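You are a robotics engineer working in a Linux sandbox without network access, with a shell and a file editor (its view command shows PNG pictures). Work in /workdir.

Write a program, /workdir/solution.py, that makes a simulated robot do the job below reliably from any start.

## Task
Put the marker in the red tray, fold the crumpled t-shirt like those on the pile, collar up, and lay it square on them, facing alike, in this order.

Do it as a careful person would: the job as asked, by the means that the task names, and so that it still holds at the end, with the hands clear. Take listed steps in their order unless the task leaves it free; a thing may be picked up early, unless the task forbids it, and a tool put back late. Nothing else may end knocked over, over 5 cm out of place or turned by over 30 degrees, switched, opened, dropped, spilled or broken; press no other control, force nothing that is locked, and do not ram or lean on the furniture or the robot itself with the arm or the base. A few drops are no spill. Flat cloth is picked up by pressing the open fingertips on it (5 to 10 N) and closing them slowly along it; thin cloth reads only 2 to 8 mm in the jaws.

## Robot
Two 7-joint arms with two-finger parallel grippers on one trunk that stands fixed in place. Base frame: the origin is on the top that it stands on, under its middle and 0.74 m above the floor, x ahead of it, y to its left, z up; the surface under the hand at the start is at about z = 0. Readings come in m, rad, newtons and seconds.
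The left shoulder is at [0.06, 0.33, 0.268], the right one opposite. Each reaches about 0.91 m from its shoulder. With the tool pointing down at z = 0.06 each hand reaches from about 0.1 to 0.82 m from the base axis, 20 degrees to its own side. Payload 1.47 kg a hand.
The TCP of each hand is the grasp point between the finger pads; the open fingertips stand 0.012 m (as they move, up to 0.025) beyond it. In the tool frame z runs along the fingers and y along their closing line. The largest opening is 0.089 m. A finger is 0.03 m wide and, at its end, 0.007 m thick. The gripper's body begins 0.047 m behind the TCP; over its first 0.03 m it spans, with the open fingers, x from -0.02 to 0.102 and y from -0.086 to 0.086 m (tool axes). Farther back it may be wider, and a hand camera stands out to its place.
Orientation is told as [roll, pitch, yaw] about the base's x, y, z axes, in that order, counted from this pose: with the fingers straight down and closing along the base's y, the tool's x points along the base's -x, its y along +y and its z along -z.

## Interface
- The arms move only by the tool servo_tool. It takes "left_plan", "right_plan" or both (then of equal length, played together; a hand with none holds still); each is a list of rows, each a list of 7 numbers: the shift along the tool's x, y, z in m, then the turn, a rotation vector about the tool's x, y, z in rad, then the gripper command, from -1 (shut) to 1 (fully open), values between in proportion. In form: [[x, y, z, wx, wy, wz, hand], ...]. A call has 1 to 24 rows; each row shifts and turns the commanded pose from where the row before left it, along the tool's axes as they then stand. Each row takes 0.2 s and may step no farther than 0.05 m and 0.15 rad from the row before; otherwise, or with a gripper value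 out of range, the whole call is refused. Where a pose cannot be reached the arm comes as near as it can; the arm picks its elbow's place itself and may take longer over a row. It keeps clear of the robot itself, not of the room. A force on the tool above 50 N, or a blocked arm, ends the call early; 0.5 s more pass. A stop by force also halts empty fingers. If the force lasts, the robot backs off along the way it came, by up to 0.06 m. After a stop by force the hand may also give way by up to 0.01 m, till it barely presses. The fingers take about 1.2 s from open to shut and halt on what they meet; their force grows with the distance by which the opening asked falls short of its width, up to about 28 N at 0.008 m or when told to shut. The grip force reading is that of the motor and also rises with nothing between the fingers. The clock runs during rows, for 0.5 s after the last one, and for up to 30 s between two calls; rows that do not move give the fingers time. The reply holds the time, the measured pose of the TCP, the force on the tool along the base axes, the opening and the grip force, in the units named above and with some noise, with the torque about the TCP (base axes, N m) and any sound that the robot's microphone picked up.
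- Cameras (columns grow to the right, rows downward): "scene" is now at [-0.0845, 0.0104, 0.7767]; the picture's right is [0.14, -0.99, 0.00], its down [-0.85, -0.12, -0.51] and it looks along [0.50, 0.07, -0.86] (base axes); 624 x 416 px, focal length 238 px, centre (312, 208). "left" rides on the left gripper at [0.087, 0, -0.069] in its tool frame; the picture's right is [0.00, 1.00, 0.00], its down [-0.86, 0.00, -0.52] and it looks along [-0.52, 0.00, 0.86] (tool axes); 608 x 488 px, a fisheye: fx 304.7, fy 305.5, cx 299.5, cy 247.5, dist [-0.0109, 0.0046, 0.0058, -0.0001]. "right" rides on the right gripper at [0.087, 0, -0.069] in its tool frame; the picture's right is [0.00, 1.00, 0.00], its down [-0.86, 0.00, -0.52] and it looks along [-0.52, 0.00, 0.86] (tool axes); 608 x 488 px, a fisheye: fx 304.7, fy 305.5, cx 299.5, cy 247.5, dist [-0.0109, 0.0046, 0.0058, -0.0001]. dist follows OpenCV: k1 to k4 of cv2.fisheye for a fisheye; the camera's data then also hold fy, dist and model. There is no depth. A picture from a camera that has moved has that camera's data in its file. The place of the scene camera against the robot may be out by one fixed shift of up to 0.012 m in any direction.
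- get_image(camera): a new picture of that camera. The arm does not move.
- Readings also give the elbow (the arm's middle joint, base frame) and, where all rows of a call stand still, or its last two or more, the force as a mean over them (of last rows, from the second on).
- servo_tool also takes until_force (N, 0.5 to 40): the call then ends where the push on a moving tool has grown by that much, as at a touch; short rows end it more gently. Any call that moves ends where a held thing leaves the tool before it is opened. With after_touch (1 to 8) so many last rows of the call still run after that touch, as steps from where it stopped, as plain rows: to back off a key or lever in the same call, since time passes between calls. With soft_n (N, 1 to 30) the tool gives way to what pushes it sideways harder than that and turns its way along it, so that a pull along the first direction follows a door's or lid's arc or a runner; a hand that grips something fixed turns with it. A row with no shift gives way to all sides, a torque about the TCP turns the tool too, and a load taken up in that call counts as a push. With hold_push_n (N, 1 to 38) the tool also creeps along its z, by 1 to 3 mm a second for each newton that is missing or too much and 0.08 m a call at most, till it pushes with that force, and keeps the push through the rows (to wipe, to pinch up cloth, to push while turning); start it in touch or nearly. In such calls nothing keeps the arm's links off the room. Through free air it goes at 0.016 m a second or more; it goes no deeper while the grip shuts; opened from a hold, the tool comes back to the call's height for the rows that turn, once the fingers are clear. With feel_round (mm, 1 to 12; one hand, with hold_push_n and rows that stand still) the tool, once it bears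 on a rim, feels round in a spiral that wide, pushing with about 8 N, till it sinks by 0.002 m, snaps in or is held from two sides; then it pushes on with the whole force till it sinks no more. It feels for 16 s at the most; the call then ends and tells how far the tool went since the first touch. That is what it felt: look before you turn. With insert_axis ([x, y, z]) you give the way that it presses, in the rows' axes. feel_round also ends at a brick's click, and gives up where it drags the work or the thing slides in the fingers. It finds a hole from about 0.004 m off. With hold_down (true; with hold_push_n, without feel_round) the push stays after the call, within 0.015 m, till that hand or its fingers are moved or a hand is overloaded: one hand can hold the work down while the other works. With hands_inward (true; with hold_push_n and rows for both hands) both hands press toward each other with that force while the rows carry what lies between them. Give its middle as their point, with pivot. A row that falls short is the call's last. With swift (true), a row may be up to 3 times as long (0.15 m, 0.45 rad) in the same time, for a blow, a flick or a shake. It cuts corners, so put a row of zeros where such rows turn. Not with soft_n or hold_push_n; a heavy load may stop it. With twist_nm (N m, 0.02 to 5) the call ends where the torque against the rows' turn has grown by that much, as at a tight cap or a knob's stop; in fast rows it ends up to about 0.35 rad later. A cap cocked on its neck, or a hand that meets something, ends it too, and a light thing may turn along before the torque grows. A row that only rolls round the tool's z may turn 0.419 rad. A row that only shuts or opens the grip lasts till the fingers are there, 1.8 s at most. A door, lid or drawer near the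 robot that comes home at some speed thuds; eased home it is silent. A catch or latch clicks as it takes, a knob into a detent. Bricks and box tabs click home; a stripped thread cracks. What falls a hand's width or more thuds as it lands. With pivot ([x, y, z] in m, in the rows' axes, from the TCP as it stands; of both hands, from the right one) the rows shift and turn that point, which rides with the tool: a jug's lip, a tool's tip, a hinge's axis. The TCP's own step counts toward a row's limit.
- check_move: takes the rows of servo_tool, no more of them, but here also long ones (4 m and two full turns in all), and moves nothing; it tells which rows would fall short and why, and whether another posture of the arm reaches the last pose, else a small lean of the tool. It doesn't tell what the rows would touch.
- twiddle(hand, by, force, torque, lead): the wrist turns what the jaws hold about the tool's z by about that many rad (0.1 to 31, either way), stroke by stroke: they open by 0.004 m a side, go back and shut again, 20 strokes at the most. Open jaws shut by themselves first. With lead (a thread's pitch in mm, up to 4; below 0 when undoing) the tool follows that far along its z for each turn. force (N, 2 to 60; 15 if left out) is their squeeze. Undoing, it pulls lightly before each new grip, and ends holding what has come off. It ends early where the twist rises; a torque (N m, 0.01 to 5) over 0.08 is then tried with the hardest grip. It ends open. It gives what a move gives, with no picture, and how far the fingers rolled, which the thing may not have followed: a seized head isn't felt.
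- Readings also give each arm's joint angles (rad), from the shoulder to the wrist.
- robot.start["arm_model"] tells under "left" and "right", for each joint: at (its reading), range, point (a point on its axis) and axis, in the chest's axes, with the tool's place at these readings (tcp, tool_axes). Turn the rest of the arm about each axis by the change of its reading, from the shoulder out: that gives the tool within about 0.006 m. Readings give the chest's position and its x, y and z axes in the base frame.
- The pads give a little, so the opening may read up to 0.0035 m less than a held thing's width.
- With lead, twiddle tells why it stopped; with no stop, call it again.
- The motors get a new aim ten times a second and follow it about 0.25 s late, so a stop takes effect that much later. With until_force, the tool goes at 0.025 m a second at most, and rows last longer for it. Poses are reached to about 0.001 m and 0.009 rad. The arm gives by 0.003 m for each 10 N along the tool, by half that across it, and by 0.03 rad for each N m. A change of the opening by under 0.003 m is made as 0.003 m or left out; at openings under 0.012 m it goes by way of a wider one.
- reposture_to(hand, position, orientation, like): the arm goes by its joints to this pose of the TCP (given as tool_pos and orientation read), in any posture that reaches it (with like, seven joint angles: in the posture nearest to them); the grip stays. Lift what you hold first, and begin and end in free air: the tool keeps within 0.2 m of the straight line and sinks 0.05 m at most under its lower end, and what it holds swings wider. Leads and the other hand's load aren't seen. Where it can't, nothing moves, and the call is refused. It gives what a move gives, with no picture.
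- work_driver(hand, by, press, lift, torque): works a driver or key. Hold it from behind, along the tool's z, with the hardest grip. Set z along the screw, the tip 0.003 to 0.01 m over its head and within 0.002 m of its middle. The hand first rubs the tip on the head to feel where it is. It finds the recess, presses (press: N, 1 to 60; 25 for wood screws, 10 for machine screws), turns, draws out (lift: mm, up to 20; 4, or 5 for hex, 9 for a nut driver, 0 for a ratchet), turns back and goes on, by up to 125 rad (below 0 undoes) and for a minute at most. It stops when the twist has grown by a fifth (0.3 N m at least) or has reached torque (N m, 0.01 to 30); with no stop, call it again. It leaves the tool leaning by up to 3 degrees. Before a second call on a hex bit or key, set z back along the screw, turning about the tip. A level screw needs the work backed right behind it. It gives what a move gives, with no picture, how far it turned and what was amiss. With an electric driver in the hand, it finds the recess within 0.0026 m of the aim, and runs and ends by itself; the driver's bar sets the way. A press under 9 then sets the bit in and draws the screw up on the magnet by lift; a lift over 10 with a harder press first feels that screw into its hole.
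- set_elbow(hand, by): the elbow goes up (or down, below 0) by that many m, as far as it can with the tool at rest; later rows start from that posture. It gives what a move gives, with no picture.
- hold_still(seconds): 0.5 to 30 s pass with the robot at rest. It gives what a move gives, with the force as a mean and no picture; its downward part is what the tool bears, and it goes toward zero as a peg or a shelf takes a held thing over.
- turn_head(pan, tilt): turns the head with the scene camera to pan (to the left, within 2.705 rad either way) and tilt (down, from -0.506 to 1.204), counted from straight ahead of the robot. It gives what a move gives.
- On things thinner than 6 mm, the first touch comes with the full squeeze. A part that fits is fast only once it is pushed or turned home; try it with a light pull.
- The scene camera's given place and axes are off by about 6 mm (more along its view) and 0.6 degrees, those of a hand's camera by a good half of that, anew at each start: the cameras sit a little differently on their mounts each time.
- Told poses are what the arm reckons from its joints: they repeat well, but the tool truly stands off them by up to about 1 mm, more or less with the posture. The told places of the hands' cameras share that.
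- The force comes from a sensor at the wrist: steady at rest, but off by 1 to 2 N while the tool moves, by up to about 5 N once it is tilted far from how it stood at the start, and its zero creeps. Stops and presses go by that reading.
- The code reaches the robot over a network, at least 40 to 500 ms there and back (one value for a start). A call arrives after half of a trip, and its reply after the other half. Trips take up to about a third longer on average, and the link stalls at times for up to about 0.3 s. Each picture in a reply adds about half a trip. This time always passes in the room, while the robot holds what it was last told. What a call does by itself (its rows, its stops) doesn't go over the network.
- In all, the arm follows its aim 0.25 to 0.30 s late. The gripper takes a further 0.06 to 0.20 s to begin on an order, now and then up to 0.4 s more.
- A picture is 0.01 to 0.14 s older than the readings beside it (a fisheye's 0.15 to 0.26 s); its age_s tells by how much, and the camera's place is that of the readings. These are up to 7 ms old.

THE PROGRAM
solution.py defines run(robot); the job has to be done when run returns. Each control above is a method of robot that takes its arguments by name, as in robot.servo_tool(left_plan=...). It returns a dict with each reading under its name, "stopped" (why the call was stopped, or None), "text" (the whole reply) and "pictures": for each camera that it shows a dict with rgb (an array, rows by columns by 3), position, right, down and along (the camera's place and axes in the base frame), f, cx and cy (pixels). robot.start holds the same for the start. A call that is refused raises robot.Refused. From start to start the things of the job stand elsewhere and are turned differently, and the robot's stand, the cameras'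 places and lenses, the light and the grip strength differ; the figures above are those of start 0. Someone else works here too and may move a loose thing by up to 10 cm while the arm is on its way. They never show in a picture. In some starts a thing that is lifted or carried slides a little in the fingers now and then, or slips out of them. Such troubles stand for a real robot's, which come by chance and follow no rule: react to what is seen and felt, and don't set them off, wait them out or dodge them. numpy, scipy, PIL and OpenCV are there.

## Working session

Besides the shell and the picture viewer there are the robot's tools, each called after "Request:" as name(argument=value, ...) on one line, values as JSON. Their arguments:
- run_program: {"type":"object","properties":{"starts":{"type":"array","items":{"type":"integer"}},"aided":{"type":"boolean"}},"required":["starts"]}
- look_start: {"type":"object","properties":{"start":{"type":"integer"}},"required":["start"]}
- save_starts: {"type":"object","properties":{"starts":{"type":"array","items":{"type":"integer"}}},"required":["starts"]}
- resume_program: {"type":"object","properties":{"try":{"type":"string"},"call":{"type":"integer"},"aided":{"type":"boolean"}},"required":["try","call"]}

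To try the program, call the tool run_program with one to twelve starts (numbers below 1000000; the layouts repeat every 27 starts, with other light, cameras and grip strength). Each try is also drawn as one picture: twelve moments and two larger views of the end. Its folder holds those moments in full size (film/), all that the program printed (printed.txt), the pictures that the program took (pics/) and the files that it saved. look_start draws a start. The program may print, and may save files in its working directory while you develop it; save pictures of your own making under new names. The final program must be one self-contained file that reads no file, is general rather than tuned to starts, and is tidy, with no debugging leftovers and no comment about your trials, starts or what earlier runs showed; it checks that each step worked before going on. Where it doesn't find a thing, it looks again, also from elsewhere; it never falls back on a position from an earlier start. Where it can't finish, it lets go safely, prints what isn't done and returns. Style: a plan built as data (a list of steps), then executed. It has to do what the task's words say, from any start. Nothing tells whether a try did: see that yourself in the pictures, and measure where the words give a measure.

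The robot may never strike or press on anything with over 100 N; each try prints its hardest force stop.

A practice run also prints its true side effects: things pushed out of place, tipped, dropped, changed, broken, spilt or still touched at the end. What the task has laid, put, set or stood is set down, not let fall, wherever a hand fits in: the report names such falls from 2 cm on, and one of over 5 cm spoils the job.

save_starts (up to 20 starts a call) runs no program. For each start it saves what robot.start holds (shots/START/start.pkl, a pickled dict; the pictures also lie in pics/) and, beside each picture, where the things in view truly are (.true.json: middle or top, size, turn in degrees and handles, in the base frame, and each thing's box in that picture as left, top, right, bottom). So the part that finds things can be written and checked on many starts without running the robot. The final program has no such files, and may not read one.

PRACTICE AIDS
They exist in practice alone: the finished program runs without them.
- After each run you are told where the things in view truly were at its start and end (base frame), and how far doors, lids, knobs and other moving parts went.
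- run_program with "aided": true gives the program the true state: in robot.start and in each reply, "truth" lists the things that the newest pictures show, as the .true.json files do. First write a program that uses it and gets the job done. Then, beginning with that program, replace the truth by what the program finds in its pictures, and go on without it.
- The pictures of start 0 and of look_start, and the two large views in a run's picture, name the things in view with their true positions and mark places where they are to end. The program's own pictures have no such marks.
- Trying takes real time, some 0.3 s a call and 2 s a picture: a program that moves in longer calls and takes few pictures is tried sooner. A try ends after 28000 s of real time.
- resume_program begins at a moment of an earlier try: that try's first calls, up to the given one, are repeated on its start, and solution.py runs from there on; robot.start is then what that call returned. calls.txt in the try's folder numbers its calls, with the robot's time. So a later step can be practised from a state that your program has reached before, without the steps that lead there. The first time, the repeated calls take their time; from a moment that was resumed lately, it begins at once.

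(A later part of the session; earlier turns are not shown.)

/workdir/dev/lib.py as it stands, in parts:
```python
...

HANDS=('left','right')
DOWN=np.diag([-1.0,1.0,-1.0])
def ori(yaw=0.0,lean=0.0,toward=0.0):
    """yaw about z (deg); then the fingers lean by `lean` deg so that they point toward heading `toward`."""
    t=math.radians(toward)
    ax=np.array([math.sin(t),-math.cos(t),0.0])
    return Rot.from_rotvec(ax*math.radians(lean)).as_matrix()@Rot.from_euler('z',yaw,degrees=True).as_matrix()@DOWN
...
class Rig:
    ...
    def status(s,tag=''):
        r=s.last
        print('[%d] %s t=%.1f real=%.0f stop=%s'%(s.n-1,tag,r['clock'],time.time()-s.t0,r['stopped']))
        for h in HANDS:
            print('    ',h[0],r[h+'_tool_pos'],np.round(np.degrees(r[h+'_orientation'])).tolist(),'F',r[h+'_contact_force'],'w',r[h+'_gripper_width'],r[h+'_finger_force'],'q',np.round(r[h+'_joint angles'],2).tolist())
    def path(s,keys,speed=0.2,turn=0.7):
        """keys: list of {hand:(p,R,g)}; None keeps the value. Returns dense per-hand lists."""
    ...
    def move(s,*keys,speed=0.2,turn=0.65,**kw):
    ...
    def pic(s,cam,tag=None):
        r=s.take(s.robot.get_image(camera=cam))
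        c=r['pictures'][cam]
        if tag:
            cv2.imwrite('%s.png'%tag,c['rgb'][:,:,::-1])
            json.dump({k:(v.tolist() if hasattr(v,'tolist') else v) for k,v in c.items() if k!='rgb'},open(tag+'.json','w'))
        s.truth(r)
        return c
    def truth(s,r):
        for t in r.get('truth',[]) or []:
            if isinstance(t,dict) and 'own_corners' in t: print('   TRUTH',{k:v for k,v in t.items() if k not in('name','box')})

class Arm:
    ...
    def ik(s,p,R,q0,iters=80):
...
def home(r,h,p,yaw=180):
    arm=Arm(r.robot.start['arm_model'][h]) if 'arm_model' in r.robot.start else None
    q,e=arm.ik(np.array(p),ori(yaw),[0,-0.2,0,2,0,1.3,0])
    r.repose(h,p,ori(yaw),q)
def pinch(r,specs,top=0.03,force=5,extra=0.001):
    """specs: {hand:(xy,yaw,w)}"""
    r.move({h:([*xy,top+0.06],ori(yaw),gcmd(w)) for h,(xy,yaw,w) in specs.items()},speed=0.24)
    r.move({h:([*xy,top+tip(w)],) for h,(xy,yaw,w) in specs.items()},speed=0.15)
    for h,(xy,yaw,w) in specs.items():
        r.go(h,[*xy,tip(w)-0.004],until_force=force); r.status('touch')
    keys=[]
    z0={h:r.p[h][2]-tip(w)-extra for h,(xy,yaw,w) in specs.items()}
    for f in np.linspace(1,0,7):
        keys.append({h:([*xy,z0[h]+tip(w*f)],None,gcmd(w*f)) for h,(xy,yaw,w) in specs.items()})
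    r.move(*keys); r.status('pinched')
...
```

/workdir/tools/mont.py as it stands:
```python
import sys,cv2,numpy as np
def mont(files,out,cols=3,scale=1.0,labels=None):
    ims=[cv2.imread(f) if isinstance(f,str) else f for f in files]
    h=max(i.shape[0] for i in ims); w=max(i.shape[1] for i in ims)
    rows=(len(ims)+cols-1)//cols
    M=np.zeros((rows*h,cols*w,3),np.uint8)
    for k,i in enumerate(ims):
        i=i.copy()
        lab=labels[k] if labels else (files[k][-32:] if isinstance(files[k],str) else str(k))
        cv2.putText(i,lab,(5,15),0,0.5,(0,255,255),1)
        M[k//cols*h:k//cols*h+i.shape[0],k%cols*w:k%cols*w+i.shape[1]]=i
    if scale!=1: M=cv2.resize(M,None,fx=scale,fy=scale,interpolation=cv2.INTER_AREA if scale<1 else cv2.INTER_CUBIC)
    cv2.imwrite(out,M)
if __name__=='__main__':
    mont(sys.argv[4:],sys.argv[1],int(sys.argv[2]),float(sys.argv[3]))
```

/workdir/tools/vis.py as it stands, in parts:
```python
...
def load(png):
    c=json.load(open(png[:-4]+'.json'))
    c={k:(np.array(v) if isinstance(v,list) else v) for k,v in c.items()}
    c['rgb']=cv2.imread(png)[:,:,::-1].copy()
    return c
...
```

Request:
run_program(starts=[3,24,14,11], aided=true)

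```text
start 3: the program ran to its end; ended at 25 s after 12 calls; force stops 0; side effects: shirt is still touched; picture: runs/005_start3/film.png
truly, at the start (base frame, m): marker middle [0.532, 0.411, 0.01], turned 82.0 degrees; red tray top [0.299, -0.256, 0.004], turned 89.0 degrees; blue work t-shirt middle [0.352, 0.154, 0.02], its own corners (two of the hem, then the upper outer ends) [[0.428, -0.099, 0.01], [0.367, 0.095, 0.001], [0.333, 0.195, 0.02], [0.362, -0.111, 0.006]], the middle of its top edge [0.324, 0.108, 0.002], 25% lying open; red tray middle [0.299, -0.256, 0.013], turned 89.0 degrees; folded blue t-shirt middle [0.276, 0.589, 0.029], turned 91.0 degrees
truly, at the end (base frame, m): marker middle [0.532, 0.411, 0.01], turned 82.0 degrees; red tray top [0.299, -0.256, 0.004], turned 89.0 degrees; blue work t-shirt middle [0.32, 0.136, 0.031], its own corners (two of the hem, then the upper outer ends) [[0.426, -0.109, 0.013], [0.366, 0.089, 0.001], [0.326, 0.185, 0.02], [0.197, -0.117, 0.099]], the middle of its top edge [0.318, 0.095, 0.002], 26% lying open; red tray middle [0.299, -0.256, 0.013], turned 89.0 degrees
 'own_corners': [[0.428, -0.099, 0.01], [0.367, 0.095, 0.001], [0.333, 0.195, 0.02], [0.362, -0.111, 0.006]], 'lies_open': 0.25, 'neck': [0.324, 0.108, 0.002]}
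   TRUTH {'centre': [0.352, 0.154, 0.02], 'corners': [[0.448, -0.089, 0.011], [0.357, 0.422, 0.023], [0.322, 0.405, 0.025], [0.303, -0.066, 0.007]], 'top_z': 0.055, 'own_corners': [[0.428, -0.099, 0.01], [0.367, 0.095, 0.001], [0.333, 0.195, 0.02], [0.362, -0.111, 0.006]], 'lies_open': 0.25, 'neck': [0.324, 0.108, 0.002]}
[7] touch t=14.0 real=48 stop=stopped in row 1 (right hand): the force on the tool changed by as much as was asked; the commanded pose now lies on the row's line, as far along as the tool got
     l [0.4202, 0.2503, 0.3298] [-0.0, -0.0, 180.0] F [-0.1, 0.0, 0.1] w 0.0889 0.1 q [0.09, -0.37, 0.11, 2.12, 0.04, 1.4, 0.18]
     r [0.3456, -0.0746, 0.0266] [0.0, 0.0, -135.0] F [0.2, 0.5, 2.0] w 0.0403 0.1 q [0.38, 0.14, 0.33, 2.57, -0.11, 0.44, 0.03]
[8] pinched t=22.1 real=223 stop=None
     l [0.4202, 0.2504, 0.3298] [-0.0, -0.0, 180.0] F [0.0, 0.0, 0.1] w 0.0889 0.1 q [0.09, -0.37, 0.11, 2.12, 0.04, 1.4, 0.18]
     r [0.3448, -0.0754, 0.0274] [0.0, 0.0, -135.0] F [0.3, -0.2, 4.7] w 0.0068 3.0 q [0.38, 0.14, 0.33, 2.58, -0.11, 0.43, 0.03]
   TRUTH {'centre': [0.352, 0.154, 0.02], 'corners': [[0.443, -0.086, 0.002], [0.357, 0.422, 0.024], [0.322, 0.405, 0.025], [0.313, -0.077, 0.001]], 'top_z': 0.055, 'own_corners': [[0.415, -0.102, 0.015], [0.367, 0.095, 0.001], [0.333, 0.195, 0.02], [0.351, -0.103, 0.001]], 'lies_open': 0.25, 'neck': [0.323, 0.108, 0.002]}
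[10] lift t=24.8 real=279 stop=None
     l [0.4803, 0.0991, 0.2197] [-0.0, -0.0, 150.0] F [0.1, -0.2, -0.2] w 0.0889 0.0 q [0.24, 0.04, 0.26, 2.01, -0.02, 1.09, -0.0]
     r [0.2, -0.0995, 0.1489] [0.0, 0.0, -135.0] F [0.7, 0.4, -0.2] w 0.0036 27.7 q [0.62, -0.67, 0.42, 2.82, 0.3, 0.97, -0.01]
   TRUTH {'centre': [0.32, 0.136, 0.031], 'corners': [[0.447, -0.098, 0.012], [0.365, 0.383, 0.029], [0.301, 0.375, 0.028], [0.189, -0.113, 0.123]], 'top_z': 0.139, 'own_corners': [[0.426, -0.109, 0.013], [0.366, 0.089, 0.001], [0.326, 0.185, 0.02], [0.198, -0.117, 0.099]], 'lies_open': 0.26, 'neck': [0.318, 0.095, 0.002]}
   TRUTH {'centre': [0.32, 0.136, 0.031], 'corners': [[0.447, -0.098, 0.012], [0.365, 0.383, 0.029], [0.301, 0.375, 0.028], [0.189, -0.113, 0.122]], 'top_z': 0.138, 'own_corners': [[0.426, -0.109, 0.013], [0.366, 0.089, 0.001], [0.326, 0.185, 0.02], [0.197, -0.117, 0.099]], 'lies_open': 0.26, 'neck': [0.318, 0.095, 0.002]}

start 24: the program ran to its end; ended at 21 s after 12 calls; force stops 0; side effects: shirt is still touched; picture: runs/005_start24/film.png
truly, at the start (base frame, m): marker middle [0.518, 0.44, 0.01], turned 86.0 degrees; red tray top [0.333, -0.267, 0.004], turned 93.0 degrees; blue work t-shirt middle [0.352, 0.154, 0.02], its own corners (two of the hem, then the upper outer ends) [[0.428, -0.099, 0.01], [0.367, 0.095, 0.001], [0.333, 0.195, 0.02], [0.362, -0.111, 0.006]], the middle of its top edge [0.324, 0.108, 0.002], 25% lying open; red tray middle [0.333, -0.267, 0.013], turned 93.0 degrees; folded blue t-shirt middle [0.277, 0.589, 0.029], turned 91.0 degrees
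truly, at the end (base frame, m): marker middle [0.518, 0.44, 0.01], turned 86.0 degrees; red tray top [0.333, -0.267, 0.004], turned 93.0 degrees; blue work t-shirt middle [0.32, 0.138, 0.03], its own corners (two of the hem, then the upper outer ends) [[0.43, -0.108, 0.012], [0.367, 0.091, 0.001], [0.327, 0.187, 0.02], [0.189, -0.119, 0.099]], the middle of its top edge [0.319, 0.097, 0.002], 27% lying open; red tray middle [0.333, -0.267, 0.013], turned 93.0 degrees
 0.055, 'own_corners': [[0.428, -0.099, 0.01], [0.367, 0.095, 0.001], [0.333, 0.195, 0.02], [0.362, -0.111, 0.006]], 'lies_open': 0.25, 'neck': [0.324, 0.108, 0.002]}
   TRUTH {'centre': [0.352, 0.154, 0.02], 'corners': [[0.448, -0.09, 0.011], [0.357, 0.422, 0.023], [0.322, 0.405, 0.025], [0.303, -0.067, 0.007]], 'top_z': 0.055, 'own_corners': [[0.428, -0.099, 0.01], [0.367, 0.095, 0.001], [0.333, 0.195, 0.02], [0.362, -0.111, 0.006]], 'lies_open': 0.25, 'neck': [0.324, 0.108, 0.002]}
[7] touch t=13.9 real=47 stop=stopped in row 1 (right hand): the force on the tool changed by as much as was asked; the commanded pose now lies on the row's line, as far along as the tool got
     l [0.4203, 0.2496, 0.3302] [-0.0, 0.0, -180.0] F [-0.1, 0.1, 0.2] w 0.0887 0.0 q [0.09, -0.38, 0.11, 2.12, 0.04, 1.4, 0.18]
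     r [0.3453, -0.075, 0.0286] [0.0, 0.0, -135.0] F [0.4, 0.3, 1.9] w 0.0245 0.0 q [0.36, 0.14, 0.36, 2.57, -0.12, 0.44, 0.03]
[8] pinched t=17.9 real=149 stop=None
     l [0.4203, 0.2496, 0.3303] [-0.0, 0.0, -180.0] F [-0.1, 0.1, 0.0] w 0.0887 0.0 q [0.09, -0.38, 0.11, 2.12, 0.04, 1.4, 0.18]
     r [0.3455, -0.0746, 0.0277] [0.0, 0.0, -135.0] F [-0.5, 0.0, 5.2] w 0.0023 27.5 q [0.36, 0.14, 0.36, 2.57, -0.12, 0.43, 0.03]
   TRUTH {'centre': [0.352, 0.154, 0.02], 'corners': [[0.445, -0.09, 0.012], [0.357, 0.422, 0.023], [0.322, 0.405, 0.025], [0.35, -0.107, 0.001]], 'top_z': 0.055, 'own_corners': [[0.423, -0.101, 0.012], [0.367, 0.095, 0.001], [0.333, 0.195, 0.02], [0.35, -0.107, 0.001]], 'lies_open': 0.25, 'neck': [0.324, 0.108, 0.002]}
[10] lift t=20.5 real=223 stop=None
     l [0.4802, 0.0996, 0.2199] [-0.0, 0.0, 150.0] F [-0.1, 0.5, 0.1] w 0.0887 0.1 q [0.24, 0.04, 0.26, 2.02, -0.02, 1.08, -0.01]
     r [0.1989, -0.1004, 0.1489] [0.0, 1.0, -135.0] F [0.4, 0.7, 0.4] w 0.0023 27.6 q [0.61, -0.69, 0.43, 2.83, 0.33, 0.98, -0.03]
   TRUTH {'centre': [0.32, 0.138, 0.03], 'corners': [[0.45, -0.095, 0.012], [0.365, 0.385, 0.031], [0.302, 0.378, 0.026], [0.188, -0.119, 0.099]], 'top_z': 0.131, 'own_corners': [[0.43, -0.108, 0.012], [0.367, 0.091, 0.001], [0.327, 0.187, 0.02], [0.188, -0.119, 0.099]], 'lies_open': 0.27, 'neck': [0.318, 0.097, 0.002]}
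   TRUTH {'centre': [0.32, 0.138, 0.03], 'corners': [[0.45, -0.095, 0.012], [0.365, 0.385, 0.031], [0.302, 0.378, 0.026], [0.189, -0.119, 0.099]], 'top_z': 0.132, 'own_corners': [[0.43, -0.108, 0.012], [0.367, 0.091, 0.001], [0.327, 0.187, 0.02], [0.189, -0.119, 0.099]], 'lies_open': 0.27, 'neck': [0.318, 0.097, 0.002]}

start 14: the program ran to its end; ended at 21 s after 12 calls; force stops 0; side effects: shirt is still touched; picture: runs/005_start14/film.png
truly, at the start (base frame, m): marker middle [0.521, 0.473, 0.01], turned 78.0 degrees; red tray top [0.343, -0.26, 0.004], turned 91.0 degrees; blue work t-shirt middle [0.352, 0.154, 0.02], its own corners (two of the hem, then the upper outer ends) [[0.428, -0.099, 0.01], [0.367, 0.095, 0.001], [0.333, 0.195, 0.02], [0.362, -0.111, 0.006]], the middle of its top edge [0.324, 0.108, 0.002], 25% lying open; red tray middle [0.343, -0.26, 0.013], turned 91.0 degrees; folded blue t-shirt middle [0.277, 0.589, 0.029], turned 91.0 degrees; folded blue t-shirt middle [0.271, 0.583, 0.01], turned 89.0 degrees
truly, at the end (base frame, m): marker middle [0.521, 0.473, 0.01], turned 78.0 degrees; red tray top [0.343, -0.26, 0.004], turned 91.0 degrees; blue work t-shirt middle [0.315, 0.131, 0.03], its own corners (two of the hem, then the upper outer ends) [[0.435, -0.113, 0.012], [0.365, 0.085, 0.001], [0.322, 0.18, 0.02], [0.214, -0.128, 0.132]], the middle of its top edge [0.317, 0.089, 0.002], 28% lying open; red tray middle [0.343, -0.26, 0.013], turned 91.0 degrees
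007]], 'top_z': 0.055, 'own_corners': [[0.428, -0.099, 0.01], [0.367, 0.095, 0.001], [0.333, 0.195, 0.02], [0.362, -0.111, 0.006]], 'lies_open': 0.25, 'neck': [0.324, 0.108, 0.002]}
   TRUTH {'centre': [0.352, 0.154, 0.02], 'corners': [[0.448, -0.09, 0.011], [0.357, 0.422, 0.023], [0.322, 0.405, 0.025], [0.303, -0.067, 0.007]], 'top_z': 0.055, 'own_corners': [[0.428, -0.099, 0.01], [0.367, 0.095, 0.001], [0.333, 0.195, 0.02], [0.362, -0.111, 0.006]], 'lies_open': 0.25, 'neck': [0.324, 0.108, 0.002]}
[7] touch t=13.8 real=50 stop=stopped in row 1 (right hand): the force on the tool changed by as much as was asked; the commanded pose now lies on the row's line, as far along as the tool got
     l [0.4197, 0.2503, 0.3298] [0.0, 0.0, -180.0] F [0.0, 0.2, 0.3] w 0.0888 0.2 q [0.1, -0.38, 0.1, 2.12, 0.04, 1.4, 0.18]
     r [0.3456, -0.0747, 0.0262] [0.0, 0.0, 135.0] F [-0.3, 0.1, 2.3] w 0.04 0.0 q [0.23, 0.16, 0.47, 2.56, -0.17, 0.44, 1.63]
[8] pinched t=17.8 real=140 stop=None
     l [0.4197, 0.2503, 0.3298] [0.0, 0.0, -180.0] F [-0.1, 0.0, 0.3] w 0.0888 0.0 q [0.1, -0.38, 0.1, 2.12, 0.04, 1.4, 0.18]
     r [0.3446, -0.0749, 0.0266] [0.0, -0.0, 135.0] F [-0.7, 0.0, 5.9] w 0.0036 22.9 q [0.23, 0.15, 0.48, 2.57, -0.16, 0.44, 1.63]
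   TRUTH {'centre': [0.351, 0.153, 0.02], 'corners': [[0.443, -0.092, 0.012], [0.357, 0.422, 0.024], [0.322, 0.405, 0.025], [0.373, -0.123, 0.011]], 'top_z': 0.055, 'own_corners': [[0.421, -0.105, 0.012], [0.367, 0.095, 0.001], [0.333, 0.195, 0.02], [0.358, -0.103, 0.01]], 'lies_open': 0.25, 'neck': [0.324, 0.108, 0.002]}
[10] lift t=20.9 real=217 stop=None
     l [0.4803, 0.1008, 0.2208] [0.0, 0.0, 150.0] F [-0.1, -0.4, 0.0] w 0.0888 0.0 q [0.25, 0.04, 0.25, 2.02, -0.01, 1.08, -0.02]
     r [0.2, -0.0998, 0.1483] [0.0, 0.0, 135.0] F [0.2, 0.3, -0.1] w 0.0036 23.1 q [0.51, -0.7, 0.53, 2.81, 0.4, 1.0, 1.48]
   TRUTH {'centre': [0.315, 0.131, 0.03], 'corners': [[0.454, -0.1, 0.012], [0.354, 0.379, 0.031], [0.292, 0.371, 0.024], [0.231, -0.15, 0.121]], 'top_z': 0.143, 'own_corners': [[0.435, -0.113, 0.012], [0.365, 0.085, 0.001], [0.322, 0.18, 0.02], [0.214, -0.128, 0.132]], 'lies_open': 0.28, 'neck': [0.317, 0.089, 0.002]}
   TRUTH {'centre': [0.315, 0.131, 0.03], 'corners': [[0.454, -0.1, 0.012], [0.354, 0.379, 0.031], [0.292, 0.371, 0.024], [0.231, -0.15, 0.121]], 'top_z': 0.143, 'own_corners': [[0.435, -0.113, 0.012], [0.365, 0.085, 0.001], [0.322, 0.18, 0.02], [0.214, -0.128, 0.132]], 'lies_open': 0.28, 'neck': [0.317, 0.089, 0.002]}

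start 11: the program ran to its end; ended at 23 s after 12 calls; force stops 0; side effects: shirt is still touched; picture: runs/005_start11/film.png
truly, at the start (base frame, m): marker middle [0.496, 0.442, 0.01], turned 92.0 degrees; red tray top [0.333, -0.265, 0.004], turned 109.0 degrees; blue work t-shirt middle [0.352, 0.154, 0.02], its own corners (two of the hem, then the upper outer ends) [[0.428, -0.099, 0.01], [0.367, 0.095, 0.001], [0.333, 0.195, 0.02], [0.362, -0.111, 0.006]], the middle of its top edge [0.324, 0.108, 0.002], 25% lying open; red tray middle [0.333, -0.265, 0.013], turned 109.0 degrees; folded blue t-shirt middle [0.276, 0.589, 0.029], turned 91.0 degrees
truly, at the end (base frame, m): marker middle [0.496, 0.442, 0.01], turned 92.0 degrees; red tray top [0.333, -0.265, 0.004], turned 109.0 degrees; blue work t-shirt middle [0.317, 0.13, 0.031], its own corners (two of the hem, then the upper outer ends) [[0.426, -0.113, 0.016], [0.366, 0.085, 0.001], [0.323, 0.178, 0.02], [0.193, -0.114, 0.11]], the middle of its top edge [0.32, 0.09, 0.002], 26% lying open; red tray middle [0.333, -0.265, 0.013], turned 109.0 degrees
 'top_z': 0.055, 'own_corners': [[0.428, -0.099, 0.01], [0.367, 0.095, 0.001], [0.333, 0.195, 0.02], [0.362, -0.111, 0.006]], 'lies_open': 0.25, 'neck': [0.324, 0.108, 0.002]}
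   TRUTH {'centre': [0.352, 0.154, 0.02], 'corners': [[0.448, -0.089, 0.011], [0.357, 0.422, 0.023], [0.322, 0.405, 0.025], [0.303, -0.066, 0.007]], 'top_z': 0.055, 'own_corners': [[0.428, -0.099, 0.01], [0.367, 0.095, 0.001], [0.333, 0.195, 0.02], [0.362, -0.111, 0.006]], 'lies_open': 0.25, 'neck': [0.324, 0.108, 0.002]}
[7] touch t=14.4 real=46 stop=stopped in row 1 (right hand): the force on the tool changed by as much as was asked; the commanded pose now lies on the row's line, as far along as the tool got
     l [0.42, 0.25, 0.3296] [-0.0, -0.0, 180.0] F [0.0, 0.1, 0.1] w 0.0888 0.1 q [0.09, -0.37, 0.11, 2.12, 0.04, 1.4, 0.18]
     r [0.3454, -0.075, 0.024] [0.0, -0.0, -135.0] F [0.4, 0.1, 1.8] w 0.0597 0.3 q [0.36, 0.16, 0.35, 2.56, -0.13, 0.44, 0.03]
[8] pinched t=18.4 real=133 stop=None
     l [0.42, 0.25, 0.3297] [-0.0, -0.0, 180.0] F [0.1, 0.0, 0.2] w 0.0888 0.1 q [0.09, -0.37, 0.11, 2.12, 0.04, 1.4, 0.18]
     r [0.3456, -0.0746, 0.0274] [0.0, 0.0, -134.0] F [-0.2, 0.2, 4.1] w 0.0049 18.8 q [0.36, 0.14, 0.36, 2.57, -0.12, 0.44, 0.03]
   TRUTH {'centre': [0.352, 0.153, 0.02], 'corners': [[0.442, -0.087, 0.003], [0.356, 0.421, 0.025], [0.321, 0.405, 0.025], [0.32, -0.084, 0.001]], 'top_z': 0.054, 'own_corners': [[0.407, -0.1, 0.014], [0.367, 0.095, 0.001], [0.333, 0.195, 0.019], [0.344, -0.093, 0.001]], 'lies_open': 0.24, 'neck': [0.323, 0.108, 0.002]}
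[10] lift t=21.8 real=219 stop=None
     l [0.4796, 0.1009, 0.2211] [-0.0, 0.0, 150.0] F [-0.1, -0.1, 0.0] w 0.0888 0.1 q [0.24, 0.04, 0.26, 2.02, -0.01, 1.08, -0.01]
     r [0.1995, -0.0999, 0.1489] [0.0, 0.0, -135.0] F [0.3, 0.3, -0.3] w 0.0049 18.8 q [0.6, -0.68, 0.44, 2.82, 0.32, 0.98, -0.03]
   TRUTH {'centre': [0.317, 0.13, 0.031], 'corners': [[0.448, -0.102, 0.012], [0.363, 0.37, 0.022], [0.292, 0.367, 0.028], [0.184, -0.113, 0.122]], 'top_z': 0.149, 'own_corners': [[0.426, -0.113, 0.016], [0.366, 0.085, 0.001], [0.323, 0.178, 0.02], [0.193, -0.114, 0.11]], 'lies_open': 0.26, 'neck': [0.32, 0.09, 0.002]}
   TRUTH {'centre': [0.317, 0.13, 0.031], 'corners': [[0.448, -0.102, 0.012], [0.363, 0.37, 0.022], [0.292, 0.367, 0.028], [0.184, -0.113, 0.122]], 'top_z': 0.149, 'own_corners': [[0.426, -0.113, 0.016], [0.366, 0.085, 0.001], [0.323, 0.178, 0.02], [0.193, -0.114, 0.11]], 'lies_open': 0.26, 'neck': [0.32, 0.09, 0.002]}
```

```bash
cd /workdir; ls -la --time-style=full-iso runs; for d in runs/00[5-8]*; do echo $d; grep -A2 "touch\|pinched\|lift\|home" $d/printed.txt | grep -v "^     l\|^--" | cut -c1-200; tail -1 $d/printed.txt; done
```

```text
total 32
drwxr-xr-x 8 agent agent 4096 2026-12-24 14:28:24.101848929 +0000 .
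drwxr-xr-x 9 agent agent 4096 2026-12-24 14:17:00.317820089 +0000 ..
drwxr-xr-x 3 agent agent 4096 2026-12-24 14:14:46.233814433 +0000 003_start3
drwxr-xr-x 4 agent agent 4096 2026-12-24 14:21:36.241831727 +0000 004_start3
drwxr-xr-x 4 agent agent 4096 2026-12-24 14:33:19.325861382 +0000 005_start11
drwxr-xr-x 4 agent agent 4096 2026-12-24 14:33:08.385860920 +0000 005_start14
drwxr-xr-x 4 agent agent 4096 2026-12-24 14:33:31.665861902 +0000 005_start24
drwxr-xr-x 4 agent agent 4096 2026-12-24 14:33:51.793862751 +0000 005_start3
runs/005_start11
[1] home t=3.9 real=4 stop=None
     r [0.462, -0.0266, 0.3475] [0.0, 0.0, 0.0] F [0.0, 0.0, 0.0] w 0.0888 0.0 q [0.43, 0.09, 0.23, 1.59, -0.02, 1.46, -2.48]
[2] home t=8.1 real=8 stop=None
     r [0.4204, -0.1001, 0.2999] [-0.0, 0.0, 180.0] F [0.1, 0.0, 0.2] w 0.0888 0.0 q [0.21, -0.19, 0.32, 2.02, 0.06, 1.3, 0.52]
[7] touch t=14.4 real=46 stop=stopped in row 1 (right hand): the force on the tool changed by as much as was asked; the commanded pose now lies on the row's line, as far along as the tool got
     r [0.3454, -0.075, 0.024] [0.0, -0.0, -135.0] F [0.4, 0.1, 1.8] w 0.0597 0.3 q [0.36, 0.16, 0.35, 2.56, -0.13, 0.44, 0.03]
[8] pinched t=18.4 real=133 stop=None
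     r [0.3456, -0.0746, 0.0274] [0.0, 0.0, -134.0] F [-0.2, 0.2, 4.1] w 0.0049 18.8 q [0.36, 0.14, 0.36, 2.57, -0.12, 0.44, 0.03]
[10] lift t=21.8 real=219 stop=None
     r [0.1995, -0.0999, 0.1489] [0.0, 0.0, -135.0] F [0.3, 0.3, -0.3] w 0.0049 18.8 q [0.6, -0.68, 0.44, 2.82, 0.32, 0.98, -0.03]
   TRUTH {'centre': [0.317, 0.13, 0.031], 'corners': [[0.448, -0.102, 0.012], [0.363, 0.37, 0.022], [0.292, 0.367, 0.028], [0.184, -0.113, 0.122]], 'top_z': 0.149, 'own_corners': [[0.426, -0.113, 0.016], [0.366, 0.085, 0.001], [0.323, 0.178, 0.02], [0.193, -0.114, 0.11]], 'lies_open': 0.26, 'neck': [0.32, 0.09, 0.002]}
runs/005_start14
[1] home t=3.7 real=4 stop=None
     r [0.459, -0.0602, 0.2629] [0.0, 0.0, 0.0] F [0.1, 0.0, 0.0] w 0.0888 0.1 q [0.5, 0.02, 0.1, 1.92, -0.0, 1.21, -2.54]
[2] home t=8.1 real=9 stop=None
     r [0.4202, -0.1, 0.3003] [0.0, 0.0, 180.0] F [0.1, 0.3, 0.5] w 0.0888 0.0 q [0.22, -0.18, 0.32, 2.02, 0.06, 1.3, 0.52]
[7] touch t=13.8 real=50 stop=stopped in row 1 (right hand): the force on the tool changed by as much as was asked; the commanded pose now lies on the row's line, as far along as the tool got
     r [0.3456, -0.0747, 0.0262] [0.0, 0.0, 135.0] F [-0.3, 0.1, 2.3] w 0.04 0.0 q [0.23, 0.16, 0.47, 2.56, -0.17, 0.44, 1.63]
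[8] pinched t=17.8 real=140 stop=None
     r [0.3446, -0.0749, 0.0266] [0.0, -0.0, 135.0] F [-0.7, 0.0, 5.9] w 0.0036 22.9 q [0.23, 0.15, 0.48, 2.57, -0.16, 0.44, 1.63]
[10] lift t=20.9 real=217 stop=None
     r [0.2, -0.0998, 0.1483] [0.0, 0.0, 135.0] F [0.2, 0.3, -0.1] w 0.0036 23.1 q [0.51, -0.7, 0.53, 2.81, 0.4, 1.0, 1.48]
   TRUTH {'centre': [0.315, 0.131, 0.03], 'corners': [[0.454, -0.1, 0.012], [0.354, 0.379, 0.031], [0.292, 0.371, 0.024], [0.231, -0.15, 0.121]], 'top_z': 0.143, 'own_corners': [[0.435, -0.113, 0.012], [0.365, 0.085, 0.001], [0.322, 0.18, 0.02], [0.214, -0.128, 0.132]], 'lies_open': 0.28, 'neck': [0.317, 0.089, 0.002]}
runs/005_start24
[1] home t=3.7 real=4 stop=None
     r [0.3847, -0.0747, 0.301] [0.0, -0.0, -0.0] F [0.1, 0.1, -0.1] w 0.0887 0.1 q [0.71, -0.22, -0.04, 2.07, -0.01, 1.3, -2.46]
[2] home t=7.9 real=7 stop=None
     r [0.42, -0.1, 0.2997] [0.0, -0.0, 180.0] F [0.5, 0.6, 0.1] w 0.0887 0.0 q [0.22, -0.18, 0.32, 2.02, 0.06, 1.3, 0.52]
[7] touch t=13.9 real=47 stop=stopped in row 1 (right hand): the force on the tool changed by as much as was asked; the commanded pose now lies on the row's line, as far along as the tool got
     r [0.3453, -0.075, 0.0286] [0.0, 0.0, -135.0] F [0.4, 0.3, 1.9] w 0.0245 0.0 q [0.36, 0.14, 0.36, 2.57, -0.12, 0.44, 0.03]
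[8] pinched t=17.9 real=149 stop=None
     r [0.3455, -0.0746, 0.0277] [0.0, 0.0, -135.0] F [-0.5, 0.0, 5.2] w 0.0023 27.5 q [0.36, 0.14, 0.36, 2.57, -0.12, 0.43, 0.03]
[10] lift t=20.5 real=223 stop=None
     r [0.1989, -0.1004, 0.1489] [0.0, 1.0, -135.0] F [0.4, 0.7, 0.4] w 0.0023 27.6 q [0.61, -0.69, 0.43, 2.83, 0.33, 0.98, -0.03]
   TRUTH {'centre': [0.32, 0.138, 0.03], 'corners': [[0.45, -0.095, 0.012], [0.365, 0.385, 0.031], [0.302, 0.378, 0.026], [0.189, -0.119, 0.099]], 'top_z': 0.132, 'own_corners': [[0.43, -0.108, 0.012], [0.367, 0.091, 0.001], [0.327, 0.187, 0.02], [0.189, -0.119, 0.099]], 'lies_open': 0.27, 'neck': [0.318, 0.097, 0.002]}
runs/005_start3
[1] home t=3.7 real=4 stop=None
     r [0.3882, -0.0496, 0.3136] [0.0, 0.0, 0.0] F [0.1, 0.1, -0.2] w 0.0889 0.1 q [0.63, -0.16, 0.07, 1.97, 0.01, 1.33, -2.44]
[2] home t=7.9 real=8 stop=None
     r [0.42, -0.1004, 0.2998] [-0.0, -0.0, -180.0] F [0.1, 0.1, -0.3] w 0.0889 0.1 q [0.25, -0.18, 0.29, 2.02, 0.06, 1.3, 0.52]
[7] touch t=14.0 real=48 stop=stopped in row 1 (right hand): the force on the tool changed by as much as was asked; the commanded pose now lies on the row's line, as far along as the tool got
     r [0.3456, -0.0746, 0.0266] [0.0, 0.0, -135.0] F [0.2, 0.5, 2.0] w 0.0403 0.1 q [0.38, 0.14, 0.33, 2.57, -0.11, 0.44, 0.03]
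[8] pinched t=22.1 real=223 stop=None
     r [0.3448, -0.0754, 0.0274] [0.0, 0.0, -135.0] F [0.3, -0.2, 4.7] w 0.0068 3.0 q [0.38, 0.14, 0.33, 2.58, -0.11, 0.43, 0.03]
[10] lift t=24.8 real=279 stop=None
     r [0.2, -0.0995, 0.1489] [0.0, 0.0, -135.0] F [0.7, 0.4, -0.2] w 0.0036 27.7 q [0.62, -0.67, 0.42, 2.82, 0.3, 0.97, -0.01]
   TRUTH {'centre': [0.32, 0.136, 0.031], 'corners': [[0.447, -0.098, 0.012], [0.365, 0.383, 0.029], [0.301, 0.375, 0.028], [0.189, -0.113, 0.122]], 'top_z': 0.138, 'own_corners': [[0.426, -0.109, 0.013], [0.366, 0.089, 0.001], [0.326, 0.185, 0.02], [0.197, -0.117, 0.099]], 'lies_open': 0.26, 'neck': [0.318, 0.095, 0.002]}
```

```bash
cd /workdir; ls runs/005_start3/pics | grep png | tr '\n' ' '; python3 tools/mont.py v/m1.png 3 0.9 $(for s in 3 14; do ls runs/005_start$s/pics/*.png | tail -3; done)
```

```text
000_left.png 000_right.png 000_scene.png 004_right.png 005_left.png 012_right.png 014_scene.png 015_left.png 
```

View /workdir/v/m1.png

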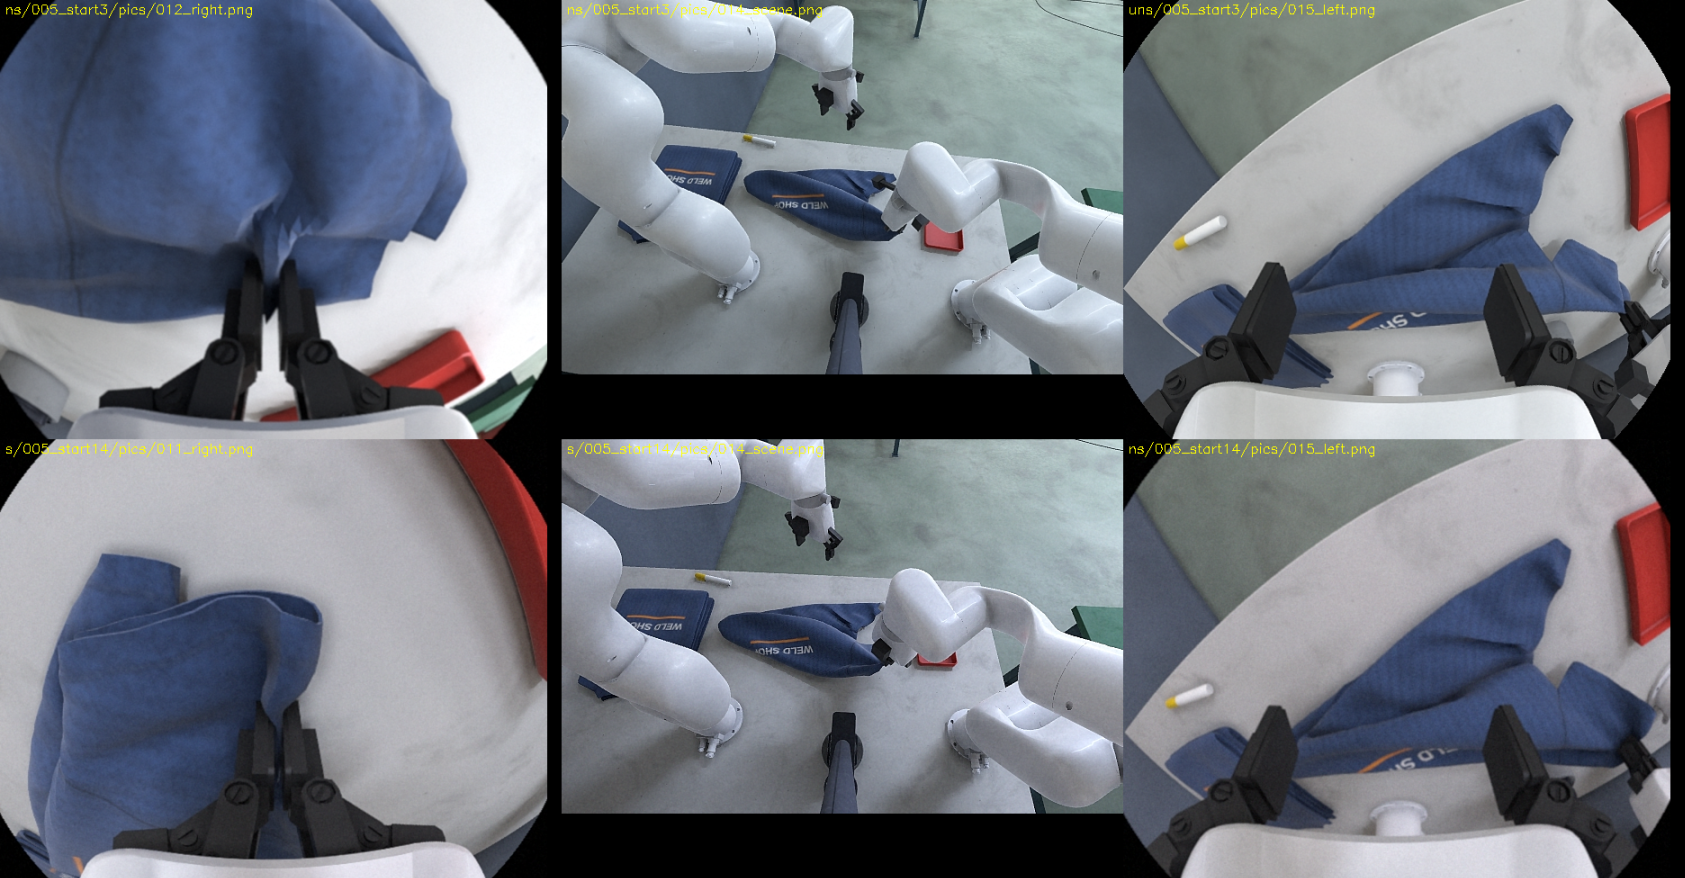

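```bash
cd /workdir; python3 - <<'E'
import pickle,re
s=pickle.load(open('shots/3/start.pkl','rb'))
src=open('dev/lib.py').read()
src=src.replace("print('[%d] %s t","log('[%d] %s t").replace("print('    ',h[0]","log('    ',h[0]").replace("print('   TRUTH'","log('   TRUTH'")
src=src.replace("HANDS=('left','right')","HANDS=('left','right')\nMODEL=%r\ndef log(*a):\n    with open('log.txt','a') as f: print(*a,file=f)"%s['arm_model'])
src=src.replace("arm=Arm(r.robot.start['arm_model'][h]) if 'arm_model' in r.robot.start else None","arm=Arm(MODEL[h])")
src=src.replace("for f in np.linspace(1,0,7):","for f in np.linspace(1,0,4):")
src=src.replace("r['stopped']))","(r['stopped'] or '')[:70]))")
src=src.replace("{k:v for k,v in t.items() if k not in('name','box')}","{k:v for k,v in t.items() if k in('own_corners','neck','lies_open','top_z')}")
open('dev/lib.py','w').write(src)
E
cat > tools/reach.py <<'E'
import sys; sys.path.insert(0,'dev')
from lib import *
def reach(h,p,R,seed=None):
    a=Arm(MODEL[h]); best=None
    for sd in ([seed] if seed is not None else [[0,-0.2,0,2,0,1.3,0],[0,0.5,0,1,0,1.3,1.5],[0,0.5,0,1,0,1.3,-1.5]]):
        q,e=a.ik(np.array(p,float),R,sd,200)
        if best is None or e<best[1]-1e-3: best=(q,e)
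    print(h,p,'err %.4f'%best[1],np.round(best[0],2)); return best[0]
if __name__=='__main__':
    for p in ([0.45,0.38,0.55],[0.66,0.38,0.5],[0.66,0.38,0.2],[0.4,0.38,0.1]): reach('left',p,ori(270,45,0))
    for p in ([0.45,-0.2,0.55],[0.66,-0.2,0.5],[0.66,-0.2,0.2],[0.4,-0.2,0.1]): reach('right',p,ori(135,45,0))
    for p in ([0.14,0.5,0.04],[0.2,0.45,0.04],[0.25,0.4,0.04],[0.1,0.59,0.08],[0.2,0.33,0.04]): reach('left',p,ori(270))
    for p in ([0.1,-0.1,0.04],[0.15,-0.15,0.04],[0.2,-0.2,0.04]): reach('right',p,ori(135))
E
python3 tools/reach.py
cat > dev/e3.py <<'E'
def run(robot):
    r=Rig(robot); r.status('start')
    pinch(r,{'left':([0.42,-0.085],145,0.04)})
    r.pic('left')
    r.move({'left':([0.45,-0.03,0.2],),'right':([0.27,-0.2,0.3],)},{'left':([0.45,0.33,0.55],ori(270,45,0)),'right':([0.45,-0.2,0.55],ori(135,45,0))}); r.status('lift')
    r.pic('scene')
    r.move({'left':([0.66,0.38,0.5],),'right':([0.66,-0.2,0.5],)}); r.status('out')
    r.pic('scene')
    r.move({'left':([0.66,0.38,0.2],),'right':([0.66,-0.2,0.2],)},{'left':([0.5,0.38,0.08],),'right':([0.5,-0.2,0.08],)}); r.status('low')
    r.pic('scene')
    r.move({'left':([0.25,0.42,0.08],ori(270)),'right':([0.15,-0.15,0.08],ori(135))}); r.status('drag')
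    r.pic('scene')
E
cat dev/lib.py dev/e3.py > solution.py
```

```text
left [0.45, 0.38, 0.55] err 0.0000 [-0.37 -0.72  0.09  2.06  0.3   1.04  1.24]
left [0.66, 0.38, 0.5] err 0.0000 [-0.15 -0.08  0.05  1.71  0.12  0.73  1.41]
left [0.66, 0.38, 0.2] err 0.0002 [-0.16  0.2   0.21  2.2   1.03 -0.07  0.54]
left [0.4, 0.38, 0.1] err 0.0001 [-0.29 -0.33  0.22  2.87  2.63  0.22 -1.08]
right [0.45, -0.2, 0.55] err 0.0001 [-0.15 -0.7   0.36  2.01  0.08  1.02  0.99]
right [0.66, -0.2, 0.5] err 0.0000 [-0.01 -0.03  0.26  1.65 -0.25  0.77  1.16]
right [0.66, -0.2, 0.2] err 0.0002 [ 0.65  0.24 -0.54  2.15 -0.98 -0.    1.94]
right [0.4, -0.2, 0.1] err 0.0001 [-0.86 -0.26  1.71  3.05  0.67 -0.57  1.02]
left [0.14, 0.5, 0.04] err 0.0266 [-0.61 -0.83 -0.92  3.13 -0.94  0.82  0.99]
left [0.2, 0.45, 0.04] err 0.0430 [-0.28 -0.82 -0.81  3.13 -0.85  0.78  1.34]
left [0.25, 0.4, 0.04] err 0.0306 [-0.21 -0.58 -0.25  3.13 -0.27  0.55  1.38]
left [0.1, 0.59, 0.08] err 0.0000 [-0.93 -0.51 -0.58  2.93 -0.44  0.69  0.46]
left [0.2, 0.33, 0.04] err 0.1794 [ 0.05 -1.99  0.13  3.13  0.12  1.72  1.57]
right [0.1, -0.1, 0.04] err 0.0001 [ 0.62 -0.61  1.05  3.01  0.91  0.68  1.59]
right [0.15, -0.15, 0.04] err 0.0034 [ 0.59 -0.7   0.84  3.13  0.84  0.7   1.38]
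right [0.2, -0.2, 0.04] err 0.0229 [ 0.25 -0.78  0.88  3.13  0.89  0.77  1.01]
```

Request:
resume_program(try="005_start14", call=12, aided=true)

```text
start 14: the program ran to its end; ended at 48 s after 13 calls; force stops 0; side effects: shirt is still touched; picture: runs/006_start14/film.png
truly, at the start (base frame, m): marker middle [0.521, 0.473, 0.01], turned 78.0 degrees; red tray top [0.343, -0.26, 0.004], turned 91.0 degrees; blue work t-shirt middle [0.352, 0.154, 0.02], its own corners (two of the hem, then the upper outer ends) [[0.428, -0.099, 0.01], [0.367, 0.095, 0.001], [0.333, 0.195, 0.02], [0.362, -0.111, 0.006]], the middle of its top edge [0.324, 0.108, 0.002], 25% lying open; red tray middle [0.343, -0.26, 0.013], turned 91.0 degrees; folded blue t-shirt middle [0.277, 0.589, 0.029], turned 91.0 degrees; folded blue t-shirt middle [0.271, 0.583, 0.01], turned 89.0 degrees
truly, at the end (base frame, m): marker middle [0.521, 0.473, 0.01], turned 78.0 degrees; red tray top [0.343, -0.26, 0.004], turned 91.0 degrees; blue work t-shirt middle [0.483, 0.059, -0.043], its own corners (two of the hem, then the upper outer ends) [[0.328, 0.444, 0.076], [0.575, 0.394, -0.19], [0.584, -0.087, -0.313], [0.287, -0.189, 0.058]], the middle of its top edge [0.54, -0.23, 0.003], 52% lying open; red tray middle [0.343, -0.26, 0.013], turned 91.0 degrees; folded blue t-shirt middle [0.277, 0.589, 0.029], turned 91.0 degrees; folded blue t-shirt middle [0.271, 0.583, 0.01], turned 89.0 degrees
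```

```bash
cd /workdir; cat runs/006_start14/log.txt | cut -c1-220; python3 tools/mont.py v/m1.png 3 1 $(ls runs/006_start14/pics/*.png | tail -5)
```

```text
[0] start t=21.2 real=0 stop=
     l [0.4804, 0.1006, 0.2207] [0.0, 0.0, 150.0] F [-0.1, -0.5, -0.1] w 0.0888 0.1 q [0.25, 0.04, 0.25, 2.02, -0.01, 1.08, -0.02]
     r [0.2002, -0.0998, 0.1482] [0.0, 0.0, 135.0] F [0.1, 0.4, -0.2] w 0.0036 23.4 q [0.51, -0.7, 0.53, 2.81, 0.4, 1.0, 1.48]
[3] touch t=26.8 real=51 stop=stopped in row 1 (left hand): the force on the tool changed by as much
     l [0.4198, -0.0858, 0.0288] [-0.0, -0.0, 145.0] F [0.0, -0.6, 2.2] w 0.0396 0.1 q [0.57, 0.57, 0.31, 1.9, -0.26, 0.71, 0.42]
     r [0.2002, -0.0999, 0.1482] [0.0, 0.0, 135.0] F [0.1, 0.4, -0.2] w 0.0036 23.4 q [0.51, -0.7, 0.52, 2.81, 0.4, 1.0, 1.48]
[4] pinched t=34.2 real=129 stop=
     l [0.4202, -0.0839, 0.0289] [-0.0, -0.0, 145.0] F [-0.4, 0.7, 4.0] w 0.0028 10.7 q [0.56, 0.57, 0.31, 1.9, -0.26, 0.71, 0.42]
     r [0.2002, -0.0999, 0.1482] [0.0, 0.0, 135.0] F [0.2, 0.3, -0.2] w 0.0036 22.8 q [0.51, -0.7, 0.52, 2.81, 0.4, 1.0, 1.48]
   TRUTH {'top_z': 0.144, 'own_corners': [[0.452, -0.104, 0.029], [0.364, 0.081, 0.001], [0.322, 0.177, 0.02], [0.214, -0.128, 0.132]], 'lies_open': 0.28, 'neck': [0.316, 0.087, 0.002]}
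[6] lift t=39.5 real=186 stop=
     l [0.4513, 0.3315, 0.5468] [45.0, -0.0, -90.0] F [0.2, -3.3, -0.1] w 0.0028 10.8 q [-0.26, -0.74, 0.13, 2.09, 0.22, 1.02, 1.4]
     r [0.4499, -0.1986, 0.5503] [-35.0, 30.0, 126.0] F [-0.6, 2.3, -0.5] w 0.0036 23.6 q [0.16, -0.64, 0.19, 2.01, -0.16, 1.02, 1.17]
   TRUTH {'top_z': 0.559, 'own_corners': [[0.443, 0.364, 0.538], [0.45, 0.37, 0.081], [0.415, -0.11, 0.008], [0.467, -0.222, 0.543]], 'lies_open': 0.12, 'neck': [0.443, -0.212, 0.216]}
[8] out t=41.6 real=206 stop=
     l [0.6605, 0.3752, 0.5008] [45.0, -1.0, -90.0] F [0.6, -8.5, 0.5] w 0.0028 11.1 q [-0.3, -0.08, 0.19, 1.7, 0.15, 0.74, 1.4]
     r [0.6589, -0.1948, 0.5017] [-36.0, 30.0, 126.0] F [-0.9, 7.3, 0.0] w 0.0036 23.4 q [0.08, -0.03, 0.19, 1.65, -0.24, 0.77, 1.14]
   TRUTH {'top_z': 0.509, 'own_corners': [[0.652, 0.407, 0.492], [0.744, 0.378, 0.042], [0.608, -0.067, -0.083], [0.678, -0.217, 0.491]], 'lies_open': 0.14, 'neck': [0.686, -0.174, 0.167]}
[10] low t=45.3 real=244 stop=
     l [0.5011, 0.381, 0.0802] [45.0, -1.0, -91.0] F [0.8, -10.7, 0.1] w 0.0028 10.3 q [-1.34, 0.67, 1.29, 2.81, 0.5, -0.78, 0.66]
     r [0.5001, -0.201, 0.0805] [-36.0, 30.0, 126.0] F [-0.2, 9.4, -0.3] w 0.0036 22.8 q [-1.05, 0.32, 1.31, 2.56, -2.28, 0.5, 3.06]
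   TRUTH {'top_z': 0.086, 'own_corners': [[0.494, 0.415, 0.074], [0.636, 0.373, -0.356], [0.579, -0.028, -0.524], [0.52, -0.223, 0.067]], 'lies_open': 0.2, 'neck': [0.593, -0.203, -0.213]}
[12] drag t=48.0 real=275 stop=
     l [0.3322, 0.4082, 0.0797] [15.0, -0.0, -90.0] F [-0.6, -8.6, -0.4] w 0.0028 10.1 q [-1.74, 1.1, 1.84, 2.78, 1.74, -1.1, -0.43]
     r [0.2769, -0.1668, 0.0814] [-12.0, 11.0, 133.0] F [1.3, 8.9, -0.2] w 0.0036 23.1 q [-1.83, 0.69, 2.39, 3.03, -1.09, 0.7, 2.31]
   TRUTH {'top_z': 0.078, 'own_corners': [[0.328, 0.444, 0.076], [0.576, 0.394, -0.19], [0.586, -0.087, -0.313], [0.287, -0.189, 0.058]], 'lies_open': 0.52, 'neck': [0.54, -0.23, 0.003]}
```

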